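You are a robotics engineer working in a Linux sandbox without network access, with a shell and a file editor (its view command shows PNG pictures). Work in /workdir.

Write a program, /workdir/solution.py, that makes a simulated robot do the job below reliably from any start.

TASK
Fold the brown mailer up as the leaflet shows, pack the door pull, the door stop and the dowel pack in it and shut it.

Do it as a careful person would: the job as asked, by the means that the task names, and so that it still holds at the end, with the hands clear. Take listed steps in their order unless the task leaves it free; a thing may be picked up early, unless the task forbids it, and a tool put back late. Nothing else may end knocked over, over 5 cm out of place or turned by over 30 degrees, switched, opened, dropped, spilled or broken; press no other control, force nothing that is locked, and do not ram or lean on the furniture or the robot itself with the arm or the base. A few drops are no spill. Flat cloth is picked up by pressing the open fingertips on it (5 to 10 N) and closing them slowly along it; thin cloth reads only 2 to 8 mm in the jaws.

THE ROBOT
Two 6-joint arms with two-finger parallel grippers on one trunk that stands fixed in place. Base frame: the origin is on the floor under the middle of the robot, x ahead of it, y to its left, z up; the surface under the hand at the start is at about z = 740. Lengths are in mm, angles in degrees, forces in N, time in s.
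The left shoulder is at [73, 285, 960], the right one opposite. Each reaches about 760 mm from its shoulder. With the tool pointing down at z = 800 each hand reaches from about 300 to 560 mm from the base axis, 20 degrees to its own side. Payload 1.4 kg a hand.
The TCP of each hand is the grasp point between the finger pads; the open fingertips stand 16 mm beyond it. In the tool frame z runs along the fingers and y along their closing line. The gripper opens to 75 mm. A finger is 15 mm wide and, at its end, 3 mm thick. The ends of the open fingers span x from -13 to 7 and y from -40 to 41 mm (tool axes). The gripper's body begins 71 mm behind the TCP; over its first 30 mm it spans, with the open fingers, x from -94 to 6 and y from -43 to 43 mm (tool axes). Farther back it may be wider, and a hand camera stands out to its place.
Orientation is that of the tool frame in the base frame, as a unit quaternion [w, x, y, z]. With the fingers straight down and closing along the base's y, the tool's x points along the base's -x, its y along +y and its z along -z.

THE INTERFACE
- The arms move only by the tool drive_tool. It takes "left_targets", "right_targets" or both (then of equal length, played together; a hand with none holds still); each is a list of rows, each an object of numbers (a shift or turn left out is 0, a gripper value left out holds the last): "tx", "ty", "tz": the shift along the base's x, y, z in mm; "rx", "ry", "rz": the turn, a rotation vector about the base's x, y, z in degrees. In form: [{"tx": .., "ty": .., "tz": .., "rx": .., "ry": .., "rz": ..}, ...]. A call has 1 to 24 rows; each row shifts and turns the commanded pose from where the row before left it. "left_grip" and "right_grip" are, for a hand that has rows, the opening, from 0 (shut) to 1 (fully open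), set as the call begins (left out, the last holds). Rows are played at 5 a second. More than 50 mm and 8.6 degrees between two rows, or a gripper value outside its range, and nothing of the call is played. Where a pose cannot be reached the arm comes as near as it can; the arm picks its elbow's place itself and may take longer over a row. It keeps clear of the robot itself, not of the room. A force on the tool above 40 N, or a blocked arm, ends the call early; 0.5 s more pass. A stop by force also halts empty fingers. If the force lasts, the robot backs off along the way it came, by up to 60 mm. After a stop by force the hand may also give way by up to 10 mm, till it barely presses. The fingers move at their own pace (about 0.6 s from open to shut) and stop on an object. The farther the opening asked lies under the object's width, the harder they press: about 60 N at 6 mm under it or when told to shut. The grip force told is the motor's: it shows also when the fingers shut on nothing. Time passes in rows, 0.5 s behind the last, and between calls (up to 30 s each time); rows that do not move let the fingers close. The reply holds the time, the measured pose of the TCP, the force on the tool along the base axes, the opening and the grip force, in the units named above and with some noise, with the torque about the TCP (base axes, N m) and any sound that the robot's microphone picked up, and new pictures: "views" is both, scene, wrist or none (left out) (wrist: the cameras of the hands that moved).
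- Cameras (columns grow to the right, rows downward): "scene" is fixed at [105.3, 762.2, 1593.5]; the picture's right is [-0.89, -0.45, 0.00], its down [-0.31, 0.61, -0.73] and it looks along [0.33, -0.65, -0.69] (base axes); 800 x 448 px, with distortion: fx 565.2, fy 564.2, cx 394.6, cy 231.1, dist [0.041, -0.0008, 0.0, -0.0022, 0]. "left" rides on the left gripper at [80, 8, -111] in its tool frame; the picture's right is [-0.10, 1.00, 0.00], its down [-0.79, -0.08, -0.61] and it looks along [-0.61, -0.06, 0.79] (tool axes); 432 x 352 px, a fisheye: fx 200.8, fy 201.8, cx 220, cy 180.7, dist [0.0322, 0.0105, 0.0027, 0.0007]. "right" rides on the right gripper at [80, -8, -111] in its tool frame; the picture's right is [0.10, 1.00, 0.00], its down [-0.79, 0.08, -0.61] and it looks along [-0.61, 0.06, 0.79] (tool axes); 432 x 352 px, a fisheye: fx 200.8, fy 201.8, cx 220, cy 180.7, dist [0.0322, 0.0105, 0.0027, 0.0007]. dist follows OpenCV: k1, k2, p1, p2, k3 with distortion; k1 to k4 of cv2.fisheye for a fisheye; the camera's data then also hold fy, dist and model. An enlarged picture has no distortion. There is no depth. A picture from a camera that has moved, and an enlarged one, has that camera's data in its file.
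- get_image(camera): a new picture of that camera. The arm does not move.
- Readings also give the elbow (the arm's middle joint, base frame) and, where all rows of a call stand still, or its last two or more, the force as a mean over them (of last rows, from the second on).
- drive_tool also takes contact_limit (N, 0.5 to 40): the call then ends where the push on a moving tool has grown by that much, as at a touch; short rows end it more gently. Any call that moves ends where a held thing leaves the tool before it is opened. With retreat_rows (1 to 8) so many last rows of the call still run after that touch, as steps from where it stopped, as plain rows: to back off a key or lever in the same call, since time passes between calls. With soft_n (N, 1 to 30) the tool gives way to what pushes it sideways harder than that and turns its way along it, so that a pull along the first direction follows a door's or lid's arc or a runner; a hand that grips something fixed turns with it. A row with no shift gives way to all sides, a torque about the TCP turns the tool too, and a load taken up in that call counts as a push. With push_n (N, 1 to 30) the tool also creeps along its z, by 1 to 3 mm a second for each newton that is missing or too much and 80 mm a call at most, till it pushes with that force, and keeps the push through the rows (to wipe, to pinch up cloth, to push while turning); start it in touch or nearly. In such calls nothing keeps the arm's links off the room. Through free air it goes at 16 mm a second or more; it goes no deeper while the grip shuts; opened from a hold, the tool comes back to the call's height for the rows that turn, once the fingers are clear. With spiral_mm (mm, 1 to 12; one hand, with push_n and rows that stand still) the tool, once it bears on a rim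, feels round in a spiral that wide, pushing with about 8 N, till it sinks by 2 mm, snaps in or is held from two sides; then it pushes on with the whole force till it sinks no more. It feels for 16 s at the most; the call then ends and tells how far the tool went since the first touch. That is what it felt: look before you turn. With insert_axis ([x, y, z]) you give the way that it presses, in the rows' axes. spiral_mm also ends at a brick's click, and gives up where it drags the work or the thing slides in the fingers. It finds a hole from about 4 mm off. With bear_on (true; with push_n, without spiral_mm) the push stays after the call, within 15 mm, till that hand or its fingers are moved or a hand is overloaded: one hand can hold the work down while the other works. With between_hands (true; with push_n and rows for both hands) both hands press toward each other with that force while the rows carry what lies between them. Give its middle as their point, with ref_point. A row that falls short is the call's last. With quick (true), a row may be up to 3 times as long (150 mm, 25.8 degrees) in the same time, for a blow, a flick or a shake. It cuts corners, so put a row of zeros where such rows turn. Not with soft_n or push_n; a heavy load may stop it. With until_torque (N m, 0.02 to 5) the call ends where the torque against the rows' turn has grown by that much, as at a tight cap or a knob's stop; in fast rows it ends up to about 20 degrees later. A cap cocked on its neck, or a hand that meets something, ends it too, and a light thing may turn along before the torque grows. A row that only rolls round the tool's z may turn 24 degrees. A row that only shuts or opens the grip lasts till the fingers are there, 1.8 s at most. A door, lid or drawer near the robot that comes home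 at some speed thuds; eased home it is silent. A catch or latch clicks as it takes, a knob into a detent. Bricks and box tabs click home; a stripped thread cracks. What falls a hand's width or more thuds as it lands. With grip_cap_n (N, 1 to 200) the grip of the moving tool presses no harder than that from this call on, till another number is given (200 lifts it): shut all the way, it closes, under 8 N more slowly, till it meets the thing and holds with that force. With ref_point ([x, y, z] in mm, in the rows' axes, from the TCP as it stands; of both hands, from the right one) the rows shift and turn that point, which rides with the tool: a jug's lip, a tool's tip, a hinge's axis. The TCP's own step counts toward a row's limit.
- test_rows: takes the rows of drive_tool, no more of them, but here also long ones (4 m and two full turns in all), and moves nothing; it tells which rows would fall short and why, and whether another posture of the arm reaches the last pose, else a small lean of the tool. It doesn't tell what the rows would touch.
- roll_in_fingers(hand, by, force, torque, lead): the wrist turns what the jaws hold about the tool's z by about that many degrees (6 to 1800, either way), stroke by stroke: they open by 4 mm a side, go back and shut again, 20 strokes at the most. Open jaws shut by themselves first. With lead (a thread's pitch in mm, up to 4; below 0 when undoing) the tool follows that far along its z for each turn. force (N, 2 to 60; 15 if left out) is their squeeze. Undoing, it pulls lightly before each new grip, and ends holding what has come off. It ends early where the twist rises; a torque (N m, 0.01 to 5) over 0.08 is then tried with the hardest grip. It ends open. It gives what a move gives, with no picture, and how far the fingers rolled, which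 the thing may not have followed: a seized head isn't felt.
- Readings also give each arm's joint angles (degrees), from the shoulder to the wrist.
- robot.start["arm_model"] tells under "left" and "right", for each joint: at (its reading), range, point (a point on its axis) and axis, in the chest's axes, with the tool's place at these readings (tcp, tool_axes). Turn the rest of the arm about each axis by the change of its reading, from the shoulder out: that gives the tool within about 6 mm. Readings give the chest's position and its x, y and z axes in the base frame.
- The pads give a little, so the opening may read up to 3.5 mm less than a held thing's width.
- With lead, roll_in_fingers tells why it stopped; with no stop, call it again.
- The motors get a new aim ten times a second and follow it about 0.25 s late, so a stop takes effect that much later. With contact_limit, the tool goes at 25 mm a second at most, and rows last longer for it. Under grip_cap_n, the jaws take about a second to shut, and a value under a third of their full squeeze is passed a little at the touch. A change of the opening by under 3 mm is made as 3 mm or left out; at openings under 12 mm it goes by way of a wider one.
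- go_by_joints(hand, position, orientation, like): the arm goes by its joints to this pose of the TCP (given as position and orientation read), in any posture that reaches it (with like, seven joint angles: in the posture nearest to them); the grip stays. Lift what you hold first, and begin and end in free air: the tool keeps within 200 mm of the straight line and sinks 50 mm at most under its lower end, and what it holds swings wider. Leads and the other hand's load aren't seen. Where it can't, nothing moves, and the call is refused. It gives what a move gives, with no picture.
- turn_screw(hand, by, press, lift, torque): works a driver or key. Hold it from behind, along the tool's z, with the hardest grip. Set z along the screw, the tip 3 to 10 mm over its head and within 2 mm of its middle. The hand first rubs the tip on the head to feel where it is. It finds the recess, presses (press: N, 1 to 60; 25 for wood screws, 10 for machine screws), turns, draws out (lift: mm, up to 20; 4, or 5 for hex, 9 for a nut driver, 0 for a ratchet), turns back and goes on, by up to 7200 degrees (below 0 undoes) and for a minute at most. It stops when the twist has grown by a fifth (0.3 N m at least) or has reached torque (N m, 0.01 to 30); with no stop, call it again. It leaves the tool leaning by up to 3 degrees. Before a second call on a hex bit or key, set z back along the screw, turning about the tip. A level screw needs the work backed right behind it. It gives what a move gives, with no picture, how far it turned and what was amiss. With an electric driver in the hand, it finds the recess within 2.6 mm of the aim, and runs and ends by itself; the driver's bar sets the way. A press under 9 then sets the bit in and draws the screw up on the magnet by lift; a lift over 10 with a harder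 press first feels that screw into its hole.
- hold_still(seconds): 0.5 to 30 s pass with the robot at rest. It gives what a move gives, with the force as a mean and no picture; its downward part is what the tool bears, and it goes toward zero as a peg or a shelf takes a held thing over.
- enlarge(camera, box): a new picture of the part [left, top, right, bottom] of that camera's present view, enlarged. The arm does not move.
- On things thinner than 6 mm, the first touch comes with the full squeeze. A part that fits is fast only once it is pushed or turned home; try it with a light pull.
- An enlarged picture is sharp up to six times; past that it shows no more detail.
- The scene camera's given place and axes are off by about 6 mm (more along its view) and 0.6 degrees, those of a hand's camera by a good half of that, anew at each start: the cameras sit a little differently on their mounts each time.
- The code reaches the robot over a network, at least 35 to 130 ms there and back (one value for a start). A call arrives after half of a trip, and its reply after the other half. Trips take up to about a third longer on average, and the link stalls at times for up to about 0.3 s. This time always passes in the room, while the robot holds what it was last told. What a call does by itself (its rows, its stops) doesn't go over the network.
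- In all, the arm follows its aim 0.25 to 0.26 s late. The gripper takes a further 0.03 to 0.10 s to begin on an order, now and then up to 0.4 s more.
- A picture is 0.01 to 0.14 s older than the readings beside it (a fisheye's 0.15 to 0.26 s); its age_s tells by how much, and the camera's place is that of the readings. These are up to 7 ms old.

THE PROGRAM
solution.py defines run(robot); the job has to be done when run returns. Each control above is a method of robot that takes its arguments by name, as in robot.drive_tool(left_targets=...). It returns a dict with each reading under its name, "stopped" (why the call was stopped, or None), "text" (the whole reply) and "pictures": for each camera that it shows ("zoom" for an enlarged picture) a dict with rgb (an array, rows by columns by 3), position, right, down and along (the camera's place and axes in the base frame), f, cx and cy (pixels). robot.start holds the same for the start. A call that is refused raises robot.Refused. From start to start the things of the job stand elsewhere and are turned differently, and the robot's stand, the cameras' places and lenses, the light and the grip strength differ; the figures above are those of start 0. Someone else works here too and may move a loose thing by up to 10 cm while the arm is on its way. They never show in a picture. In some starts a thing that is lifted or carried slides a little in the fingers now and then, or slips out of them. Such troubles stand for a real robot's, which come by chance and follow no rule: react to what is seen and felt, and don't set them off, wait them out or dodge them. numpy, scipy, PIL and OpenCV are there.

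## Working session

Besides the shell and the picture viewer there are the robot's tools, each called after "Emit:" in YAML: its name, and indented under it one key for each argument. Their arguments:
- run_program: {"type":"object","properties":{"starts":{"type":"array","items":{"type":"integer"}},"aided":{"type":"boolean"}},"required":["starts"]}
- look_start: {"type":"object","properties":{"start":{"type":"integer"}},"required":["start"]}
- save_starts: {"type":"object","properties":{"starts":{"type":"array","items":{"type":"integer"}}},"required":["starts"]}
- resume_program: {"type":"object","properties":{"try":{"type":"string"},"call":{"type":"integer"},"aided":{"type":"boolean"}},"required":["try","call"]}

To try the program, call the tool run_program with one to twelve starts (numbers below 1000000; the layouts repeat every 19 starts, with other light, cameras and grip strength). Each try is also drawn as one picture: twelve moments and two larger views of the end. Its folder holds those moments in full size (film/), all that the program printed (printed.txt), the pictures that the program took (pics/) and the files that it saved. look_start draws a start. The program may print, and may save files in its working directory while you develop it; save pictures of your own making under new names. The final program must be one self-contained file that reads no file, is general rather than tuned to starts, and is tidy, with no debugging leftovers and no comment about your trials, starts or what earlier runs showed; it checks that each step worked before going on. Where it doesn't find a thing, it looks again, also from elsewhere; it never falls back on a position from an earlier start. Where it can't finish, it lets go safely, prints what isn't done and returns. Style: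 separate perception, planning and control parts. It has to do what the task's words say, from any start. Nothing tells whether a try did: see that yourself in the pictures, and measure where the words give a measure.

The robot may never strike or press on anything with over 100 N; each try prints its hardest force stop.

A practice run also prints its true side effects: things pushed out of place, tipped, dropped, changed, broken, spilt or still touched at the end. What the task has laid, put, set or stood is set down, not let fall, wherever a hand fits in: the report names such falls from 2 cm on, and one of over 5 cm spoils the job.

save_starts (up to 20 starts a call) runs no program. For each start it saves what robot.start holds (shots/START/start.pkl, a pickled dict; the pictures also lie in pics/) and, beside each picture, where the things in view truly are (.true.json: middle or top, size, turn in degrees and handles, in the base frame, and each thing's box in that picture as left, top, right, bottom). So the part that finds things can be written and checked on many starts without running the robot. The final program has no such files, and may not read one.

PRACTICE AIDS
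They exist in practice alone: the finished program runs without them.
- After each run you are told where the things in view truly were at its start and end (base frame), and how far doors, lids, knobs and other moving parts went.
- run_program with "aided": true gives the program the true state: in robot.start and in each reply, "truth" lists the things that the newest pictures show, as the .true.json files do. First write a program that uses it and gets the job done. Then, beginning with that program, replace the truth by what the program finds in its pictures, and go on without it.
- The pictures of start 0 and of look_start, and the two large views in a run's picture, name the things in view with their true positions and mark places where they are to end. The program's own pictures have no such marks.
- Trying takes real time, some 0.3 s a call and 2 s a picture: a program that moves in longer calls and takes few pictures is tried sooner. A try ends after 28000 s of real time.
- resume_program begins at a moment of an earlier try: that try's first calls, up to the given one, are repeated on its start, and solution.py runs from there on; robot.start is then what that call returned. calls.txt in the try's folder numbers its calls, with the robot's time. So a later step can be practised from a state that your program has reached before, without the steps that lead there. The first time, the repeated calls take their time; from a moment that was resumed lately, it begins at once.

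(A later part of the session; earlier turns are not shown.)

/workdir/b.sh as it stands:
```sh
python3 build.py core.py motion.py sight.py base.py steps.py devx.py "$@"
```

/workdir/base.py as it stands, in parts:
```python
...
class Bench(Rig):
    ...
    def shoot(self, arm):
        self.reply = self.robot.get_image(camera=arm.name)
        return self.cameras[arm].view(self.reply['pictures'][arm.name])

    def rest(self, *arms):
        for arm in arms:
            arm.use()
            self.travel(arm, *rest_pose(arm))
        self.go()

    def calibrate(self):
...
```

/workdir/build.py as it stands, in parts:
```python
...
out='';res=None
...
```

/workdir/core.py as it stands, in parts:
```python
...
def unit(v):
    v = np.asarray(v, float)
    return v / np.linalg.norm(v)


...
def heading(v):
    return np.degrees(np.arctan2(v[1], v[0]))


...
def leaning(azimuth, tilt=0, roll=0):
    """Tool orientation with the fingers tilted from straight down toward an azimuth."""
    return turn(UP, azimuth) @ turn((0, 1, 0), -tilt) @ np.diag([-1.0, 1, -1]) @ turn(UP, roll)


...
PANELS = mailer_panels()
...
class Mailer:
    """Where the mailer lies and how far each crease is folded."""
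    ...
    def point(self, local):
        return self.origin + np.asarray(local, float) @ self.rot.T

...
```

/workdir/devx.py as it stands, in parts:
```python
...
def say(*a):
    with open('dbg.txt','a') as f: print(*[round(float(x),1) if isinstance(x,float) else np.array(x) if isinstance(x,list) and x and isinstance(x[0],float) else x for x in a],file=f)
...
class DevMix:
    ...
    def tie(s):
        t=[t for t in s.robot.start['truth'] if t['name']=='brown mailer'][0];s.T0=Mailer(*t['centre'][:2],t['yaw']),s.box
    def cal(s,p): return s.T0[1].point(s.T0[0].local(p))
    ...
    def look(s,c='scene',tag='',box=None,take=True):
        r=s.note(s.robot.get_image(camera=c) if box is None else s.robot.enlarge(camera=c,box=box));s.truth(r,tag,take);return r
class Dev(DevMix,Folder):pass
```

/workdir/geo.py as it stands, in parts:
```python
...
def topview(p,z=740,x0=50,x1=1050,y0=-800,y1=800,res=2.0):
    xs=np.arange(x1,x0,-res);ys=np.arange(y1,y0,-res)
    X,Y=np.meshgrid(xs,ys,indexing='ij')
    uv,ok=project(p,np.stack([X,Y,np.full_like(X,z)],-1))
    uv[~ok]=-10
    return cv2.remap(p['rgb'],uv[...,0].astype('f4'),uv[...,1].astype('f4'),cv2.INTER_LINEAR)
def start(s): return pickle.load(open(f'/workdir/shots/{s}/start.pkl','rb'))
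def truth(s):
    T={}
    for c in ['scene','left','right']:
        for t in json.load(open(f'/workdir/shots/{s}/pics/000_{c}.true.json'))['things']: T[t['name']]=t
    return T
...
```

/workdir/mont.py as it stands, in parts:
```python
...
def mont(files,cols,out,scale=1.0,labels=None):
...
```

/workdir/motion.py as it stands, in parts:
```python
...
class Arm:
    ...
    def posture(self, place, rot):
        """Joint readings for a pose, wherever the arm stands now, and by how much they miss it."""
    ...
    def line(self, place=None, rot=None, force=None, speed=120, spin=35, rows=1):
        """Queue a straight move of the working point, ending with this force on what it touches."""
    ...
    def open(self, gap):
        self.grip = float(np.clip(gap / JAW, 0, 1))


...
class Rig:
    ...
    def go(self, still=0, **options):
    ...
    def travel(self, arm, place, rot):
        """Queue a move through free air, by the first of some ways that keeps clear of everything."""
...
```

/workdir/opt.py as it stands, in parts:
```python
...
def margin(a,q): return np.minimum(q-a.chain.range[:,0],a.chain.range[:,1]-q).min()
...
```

View /workdir/tmp/m.png

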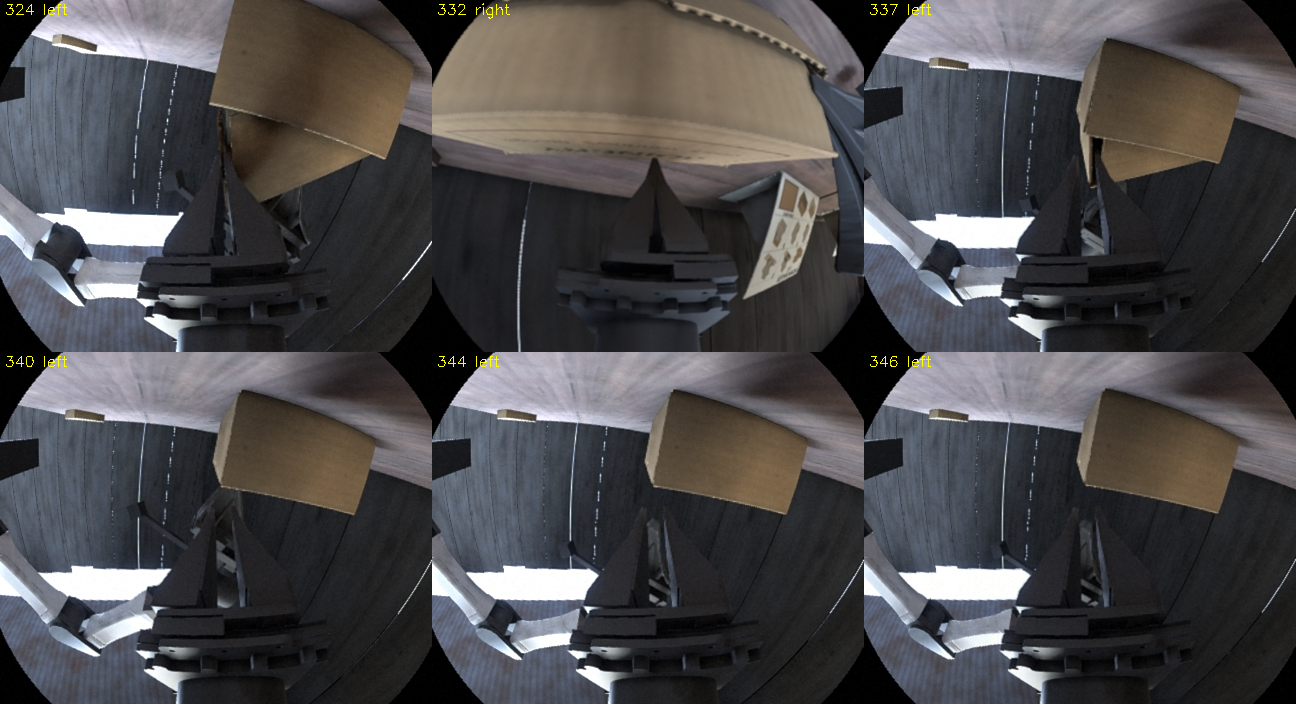

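```bash
cd /workdir && cat tv2.py | head -30; cat mont.py; python3 - <<'E'
from geo import *
from core import *
from mont import mont
ims=[];lab=[]
for s in range(19):
    st=start(s);T=truth(s);res=4.4;im=topview(st['pictures']['scene'],x0=60,x1=1060,y0=-750,y1=750,res=res)[...,::-1].copy()
    px=lambda P:np.stack([(750-P[...,1])/res,(1060-P[...,0])/res],-1).round().astype(np.int32)
    t=T['brown mailer'];b=Mailer(*t['centre'][:2],t['yaw'])
    for n,p in PANELS.items():
        if n in('base','tuck'):cv2.polylines(im,[px(b.point(np.c_[p['outline'],np.zeros(len(p['outline']))]))],True,(0,255,255),1)
    for x in(200,400,600,800):cv2.line(im,(0,int((1060-x)/res)),(8,int((1060-x)/res)),(255,255,255))
    for n in('door pull','door stop','dowel pack'):
        if n in T:cv2.circle(im,tuple(px(np.array(T[n]['centre']))),3,(255,0,255),-1)
    ims.append(im);lab.append(str(s))
    print(s,t['centre'][:2],t['yaw'],*[(T[n]['centre'][:2],T[n]['yaw']) if n in T else None for n in('door pull','door stop','dowel pack')],[n for n in T if 'mailer' not in n and 'do' not in n])
mont(ims,4,'tmp/m.png',1,lab)
E
```

```text
from geo import *
import sys
rows=[]
for name in('door pull','door stop','dowel pack'):
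    tiles=[]
    for s in range(19):
        T=truth(s)
        if name not in T:continue
        t=T[name];st=start(s);best=None
        for c,p in st['pictures'].items():
            uv,ok=project(p,np.array(t['centre']))
            d=np.linalg.norm(np.array(t['centre'])-p['position'])/p['f']
            if ok and 20<uv[0]<p['rgb'].shape[1]-20 and 20<uv[1]<p['rgb'].shape[0]*(1 if c=='scene' else .55)-20 and(best is None or d<best[0]):best=d,p,c
        if best is None:continue
        a=np.radians(t['yaw']);U,V=np.meshgrid(np.arange(-95,95,1.),np.arange(55,-55,-1.))
        P=np.stack([t['centre'][0]+U*np.cos(a)-V*np.sin(a),t['centre'][1]+U*np.sin(a)+V*np.cos(a),np.full_like(U,752)],-1)
        uv,ok=project(best[1],P);im=cv2.remap(best[1]['rgb'],uv[...,0].astype('f4'),uv[...,1].astype('f4'),cv2.INTER_CUBIC)[...,::-1].copy()
        cv2.putText(im,f'{s} {best[2]}',(2,10),0,.4,(0,255,255));tiles.append(im)
    tiles=(tiles+[tiles[0]*0]*21)[:21];rows+=[np.hstack(tiles[i:i+7]) for i in(0,7,14)]
cv2.imwrite('tmp/m.png',np.vstack(rows))
import sys,cv2,numpy as np
def mont(files,cols,out,scale=1.0,labels=None):
    ims=[cv2.imread(f) if isinstance(f,str) else f for f in files]
    ims=[cv2.resize(i,None,fx=scale,fy=scale,interpolation=cv2.INTER_AREA if scale<1 else cv2.INTER_CUBIC) for i in ims]
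    h=max(i.shape[0] for i in ims);w=max(i.shape[1] for i in ims)
    rows=(len(ims)+cols-1)//cols
    M=np.zeros((rows*h,cols*w,3),np.uint8)
    for k,i in enumerate(ims):
        r,c=divmod(k,cols);M[r*h:r*h+i.shape[0],c*w:c*w+i.shape[1]]=i
        t=labels[k] if labels else (files[k].split('/')[-1] if isinstance(files[k],str) else str(k))
        cv2.putText(M,str(t),(c*w+4,r*h+14),cv2.FONT_HERSHEY_SIMPLEX,0.5,(0,255,255),1)
    cv2.imwrite(out,M)
if __name__=='__main__':
    mont(sys.argv[4:],int(sys.argv[1]),sys.argv[3],float(sys.argv[2]))
0 [299.0, -92.0] -79.0 ([461.0, 186.0], -121.0) ([433.0, -444.0], -87.0) ([536.0, -273.0], 114.0) []
1 [341.0, -116.0] -99.0 ([368.0, 265.0], -38.0) ([454.0, -393.0], 13.0) ([397.0, -544.0], 112.0) []
2 [381.0, -34.0] 21.0 ([468.0, 334.0], 106.0) ([218.0, -373.0], -53.0) ([570.0, -373.0], -101.0) []
3 [302.0, -102.0] -114.0 ([272.0, 197.0], -156.0) ([296.0, -415.0], 79.0) ([514.0, -435.0], -150.0) []
4 [429.0, -159.0] -87.0 ([433.0, 338.0], 47.0) ([463.0, -490.0], 169.0) ([606.0, -395.0], 123.0) []
5 [363.0, -146.0] -98.0 ([560.0, 146.0], 98.0) ([473.0, -375.0], 4.0) ([421.0, -574.0], -48.0) []
6 [382.0, -18.0] -46.0 ([469.0, 416.0], -95.0) ([324.0, -284.0], -139.0) ([658.0, -227.0], 120.0) []
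7 [377.0, 8.0] -99.0 ([326.0, 421.0], 169.0) ([426.0, -435.0], 173.0) ([592.0, -265.0], -109.0) []
8 [431.0, 74.0] -135.0 ([417.0, 365.0], 145.0) ([280.0, -244.0], -73.0) ([407.0, -245.0], 86.0) []
9 [402.0, 36.0] 24.0 ([512.0, 413.0], -178.0) ([385.0, -252.0], -24.0) ([632.0, -178.0], -175.0) []
10 [464.0, 186.0] 154.0 ([502.0, 425.0], -131.0) ([545.0, -324.0], -153.0) ([394.0, -235.0], 30.0) []
11 [489.0, -19.0] 130.0 ([545.0, 238.0], -53.0) ([419.0, -429.0], -135.0) ([718.0, -415.0], -90.0) []
12 [359.0, -135.0] -77.0 ([564.0, 326.0], 63.0) ([588.0, -351.0], 61.0) ([460.0, -478.0], 80.0) []
13 [391.0, -43.0] -131.0 ([493.0, 400.0], -93.0) ([296.0, -409.0], -58.0) ([652.0, -384.0], -60.0) []
14 [486.0, 38.0] 22.0 ([609.0, 319.0], 114.0) ([299.0, -277.0], -76.0) ([483.0, -398.0], -133.0) []
15 [404.0, -89.0] 40.0 ([373.0, 333.0], 37.0) ([469.0, -408.0], -77.0) ([592.0, -385.0], 36.0) []
16 [493.0, -71.0] 154.0 ([527.0, 212.0], -147.0) ([488.0, -489.0], -29.0) ([620.0, -494.0], -170.0) []
17 [428.0, -50.0] -76.0 ([460.0, 273.0], -46.0) ([317.0, -288.0], 139.0) ([668.0, -311.0], 138.0) []
18 [420.0, 149.0] -72.0 ([609.0, 454.0], -103.0) ([536.0, -220.0], -23.0) ([681.0, -219.0], -35.0) []
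```

View /workdir/tmp/m.png

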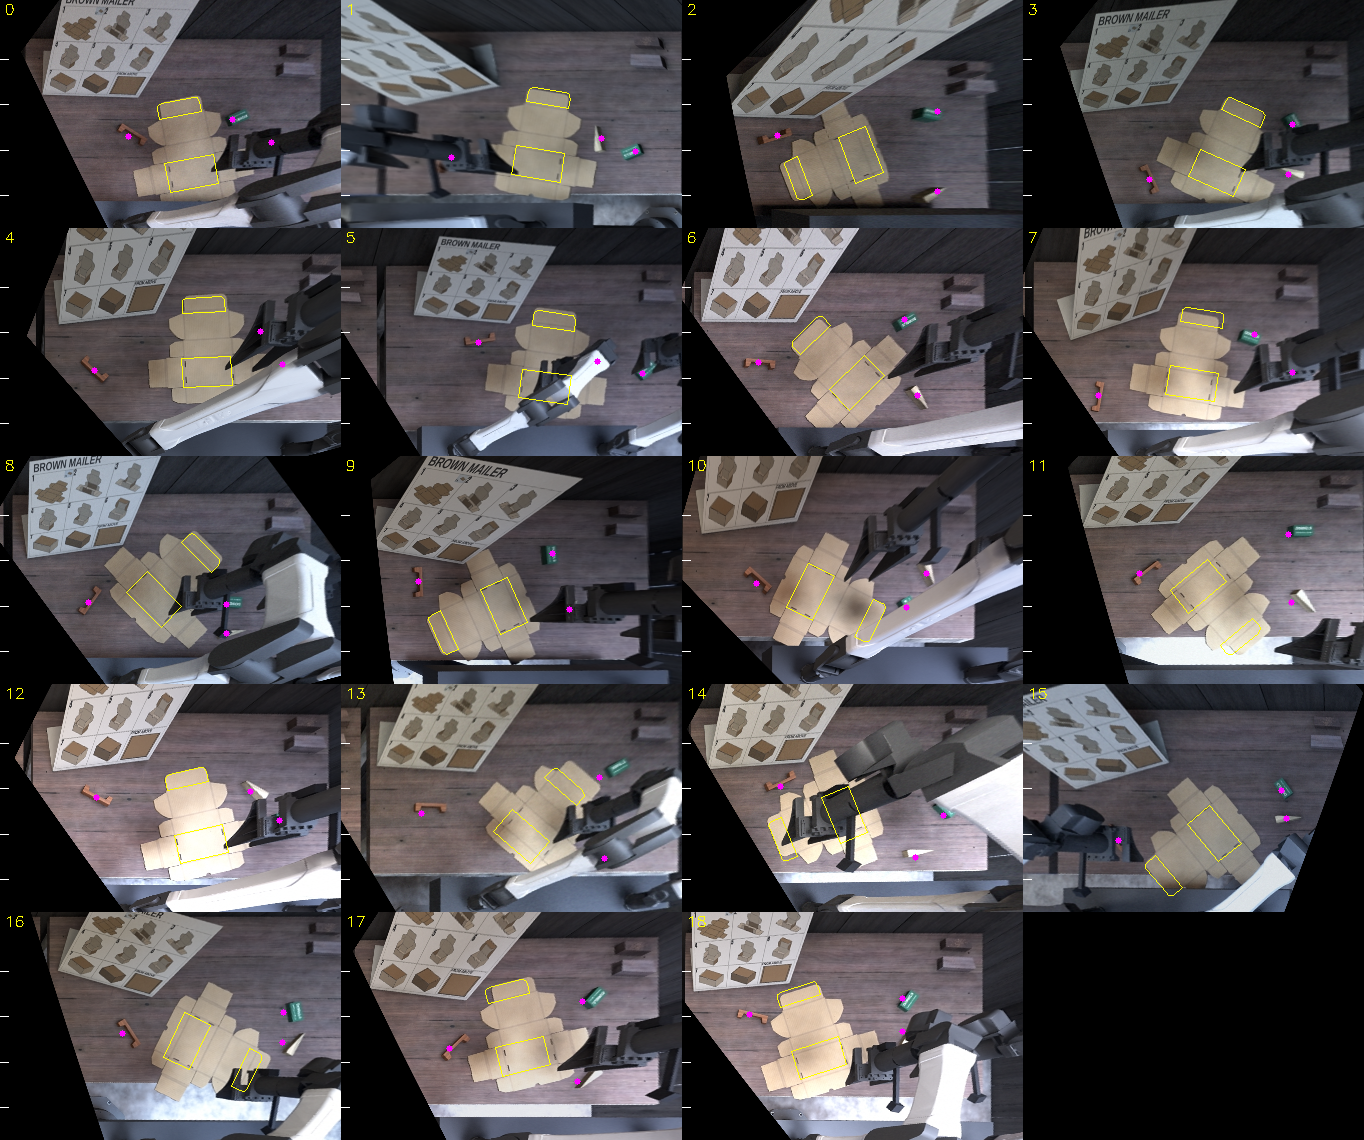

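```bash
cd /workdir
grep -n "def slide" -A26 x6.py | cut -c1-250; cat > z2.py <<'E'
SURVEY=(270,150,-25,-12),(400,150,-15,28),(390,400,15,28),(250,470,40,-5)
def run(robot):
    H=Dev(robot);L,R=H.arms
    H.calibrate();H.tie();say('survey',H.n());H.look('scene',take=False)
    import pickle;out=[]
    for a in H.arms:
        for x,y,az,tilt in SURVEY:
            H.travel(a,np.array([x,y*a.side,1020.]),leaning(az*a.side,tilt));H.go(still=2);v=H.shoot(a);out.append(('survey',a.name,v.picture,v.place,v.rot,v.hidden,H.reply.get('truth')))
        T={t['name']:t for o in out for t in o[-1] or []}
        for n in('door pull','door stop','dowel pack'):
            if n in T and T[n]['centre'][1]*a.side>0:
                o=H.cal(T[n]['centre'])
                for tilt in(0,15,30,45):
                    rot=leaning(heading(o-a.chain.points[0]),tilt);p=o-rot@unit([-.3,0,1])*230-rot@(H.cameras[a].nominal[0]-a.point);q,e=a.posture(p,rot)
                    if e<.5 and a.margin(q)>8 and p[0]<500:break
                try:H.travel(a,p,rot);H.go(still=2);v=H.shoot(a);out.append((n,a.name,v.picture,v.place,v.rot,v.hidden,H.reply.get('truth')))
                except Setback as e:say(e)
        H.rest(a)
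    pickle.dump((out,[(b.x,b.y,b.yaw) for b in H.T0]),open('survey.pkl','wb'))
E
sh b.sh z2.py; python3 - <<'E'
from opt import *
for x,y,az,tilt in((270,150,-25,-12),(400,150,-15,28),(390,400,15,28),(250,470,40,-5)):
    a=ARM['left'];q,e=a.posture(np.array([x,y,1020.]),leaning(az,tilt));print(q,round(e,1),round(a.margin(q)))
E
```

```text
4:def slide(H,handles,goal):
5-    box=H.box;spin=wrap(goal.yaw-box.yaw);count=1+int(max(abs(spin)/2.5,np.linalg.norm(goal.origin-box.origin)/12))
6-    way=[Mailer(*(box.origin+f*(goal.origin-box.origin))[:2],box.yaw+f*spin,box.folds) for f in np.linspace(0,1,count+1)]
7-    some=[way[0],way[count//2],way[-1]];trees=[cKDTree(b.cloud()) for b in some];rots={}
8-    for arm,h in zip(H.arms,handles):
9-        arm.use();arm.open(0);best=None
10-        for lean in(0,-25,25):
11-            for tilt in(5,20,35):
12-                for roll in(0,-45,45):
13-                    az=heading(some[1].point(h)-arm.chain.points[0]);rot=turn(slope(az,0),lean)@leaning(az,tilt,roll);s=[]
14-                    for b,T in zip(some,trees):
15-                        q,e=arm.posture(b.point(h),rot);s.append(min(arm.room(q,T,beyond=45),2*arm.margin(q)-e,22))
16-                    s=min(s)-.1*(abs(lean)+tilt)-.02*abs(roll)
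17-                    if best is None or s>best[0]:best=s,rot,(lean,tilt,roll)
18-        say(best[0],best[2]);rots[arm]=best[1];H.hold(arm,h,box.rot.T@best[1],force=9,height=70)
19-    for a,b in zip(way,way[1:]):
20-        for arm,h in zip(H.arms,handles):arm.line(b.point(h),force=-9*UP+5*unit(b.point(h)-a.point(h)),speed=1e3)
21-    H.go(still=1);H.box=way[-1]
22-    for arm in H.arms:H.show(arm);arm.line(force=NO_FORCE,rows=3);arm.line(arm.planned()[0]+110*UP)
23-    H.go();H.look('left')
24-def part2(robot):
25-    H=part1(robot);L,R=H.arms
26-    H.rest(R);slide(H,[(-205,0,3),(205,0,3)],Mailer(410,0,-90));H.rest(L)
27-    H.pinch(R,np.array([186,0,3]),U,-V,55,skew=20);H.look('right')
28-    H.travel(R,H.box.point((250,-40,130)),H.box.rot@hand(170,60,45));H.go()
29-    H.hold(L,(-45,-5,3),hand(40,58,-30));H.show(L);H.look('right')
30-    for name,s,K in(('right front ear',-1,FEH),('right back ear',1,BEH)):
[33.  11.  85.9 88.  88.1  8. ] 32.9 0
[25.1  5.  88.7 58.7 94.7  8.9] 0.0 29
[-17.2  -1.1  95.1  58.1  89.   -1.9] 0.0 30
[-41.5   8.3  85.5  88.   90.1  -1.5] 14.9 0
```

```bash
cd /workdir && ls && cat b.sh && wc -l core.py motion.py sight.py base.py steps.py devx.py y*.py z*.py x6.py
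```

```text
a1.py
a2.py
a3.py
a4.py
a5.py
a6.py
b.sh
base.py
blk.py
build.py
check.py
core.py
ctl.py
d.sh
d2.sh
dev.py
devx.py
dry.py
e1.py
e10.py
e11.py
e2.py
e3.py
e4.py
e5.py
e6.py
e7.py
e8.py
e9.py
g1.py
g10.py
g11.py
g12.py
g13.py
g14.py
g15.py
g16.py
g17.py
g18.py
g19.py
g2.py
g20.py
g21.py
g22.py
g23.py
g24.py
g25.py
g26.py
g27.py
g28.py
g29.py
g3.py
g30.py
g31.py
g32.py
g33.py
g34.py
g35.py
g36.py
g37.py
g38.py
g4.py
g40.py
g41.py
g42.py
g5.py
g6.py
g7.py
g8.py
g9.py
geo.py
kin.py
lag.py
model.py
mont.py
motion.py
motion_new.py
opt.py
opt2.py
pics
pv.py
runs
s17.py
shots
sight.py
solution.py
start0
steps.py
t1.py
t2.py
tape.py
tmp
tp.py
tv.py
tv2.py
v.sh
v1.py
vis.py
x1.py
x10.py
x11.py
x12.py
x2.py
x3.py
x4.py
x5.py
x6.py
x7.py
x8.py
x9.py
y1.py
y2.py
y3.py
y4.py
y5.py
y6.py
y7.py
y8.py
y9.py
z1.py
z2.py
python3 build.py core.py motion.py sight.py base.py steps.py devx.py "$@"
  224 core.py
  284 motion.py
  217 sight.py
  101 base.py
   78 steps.py
   29 devx.py
   28 y1.py
   51 y2.py
   35 y3.py
   46 y4.py
   28 y5.py
   61 y6.py
   55 y7.py
   61 y8.py
   58 y9.py
   67 z1.py
   19 z2.py
   34 x6.py
 1476 total
```

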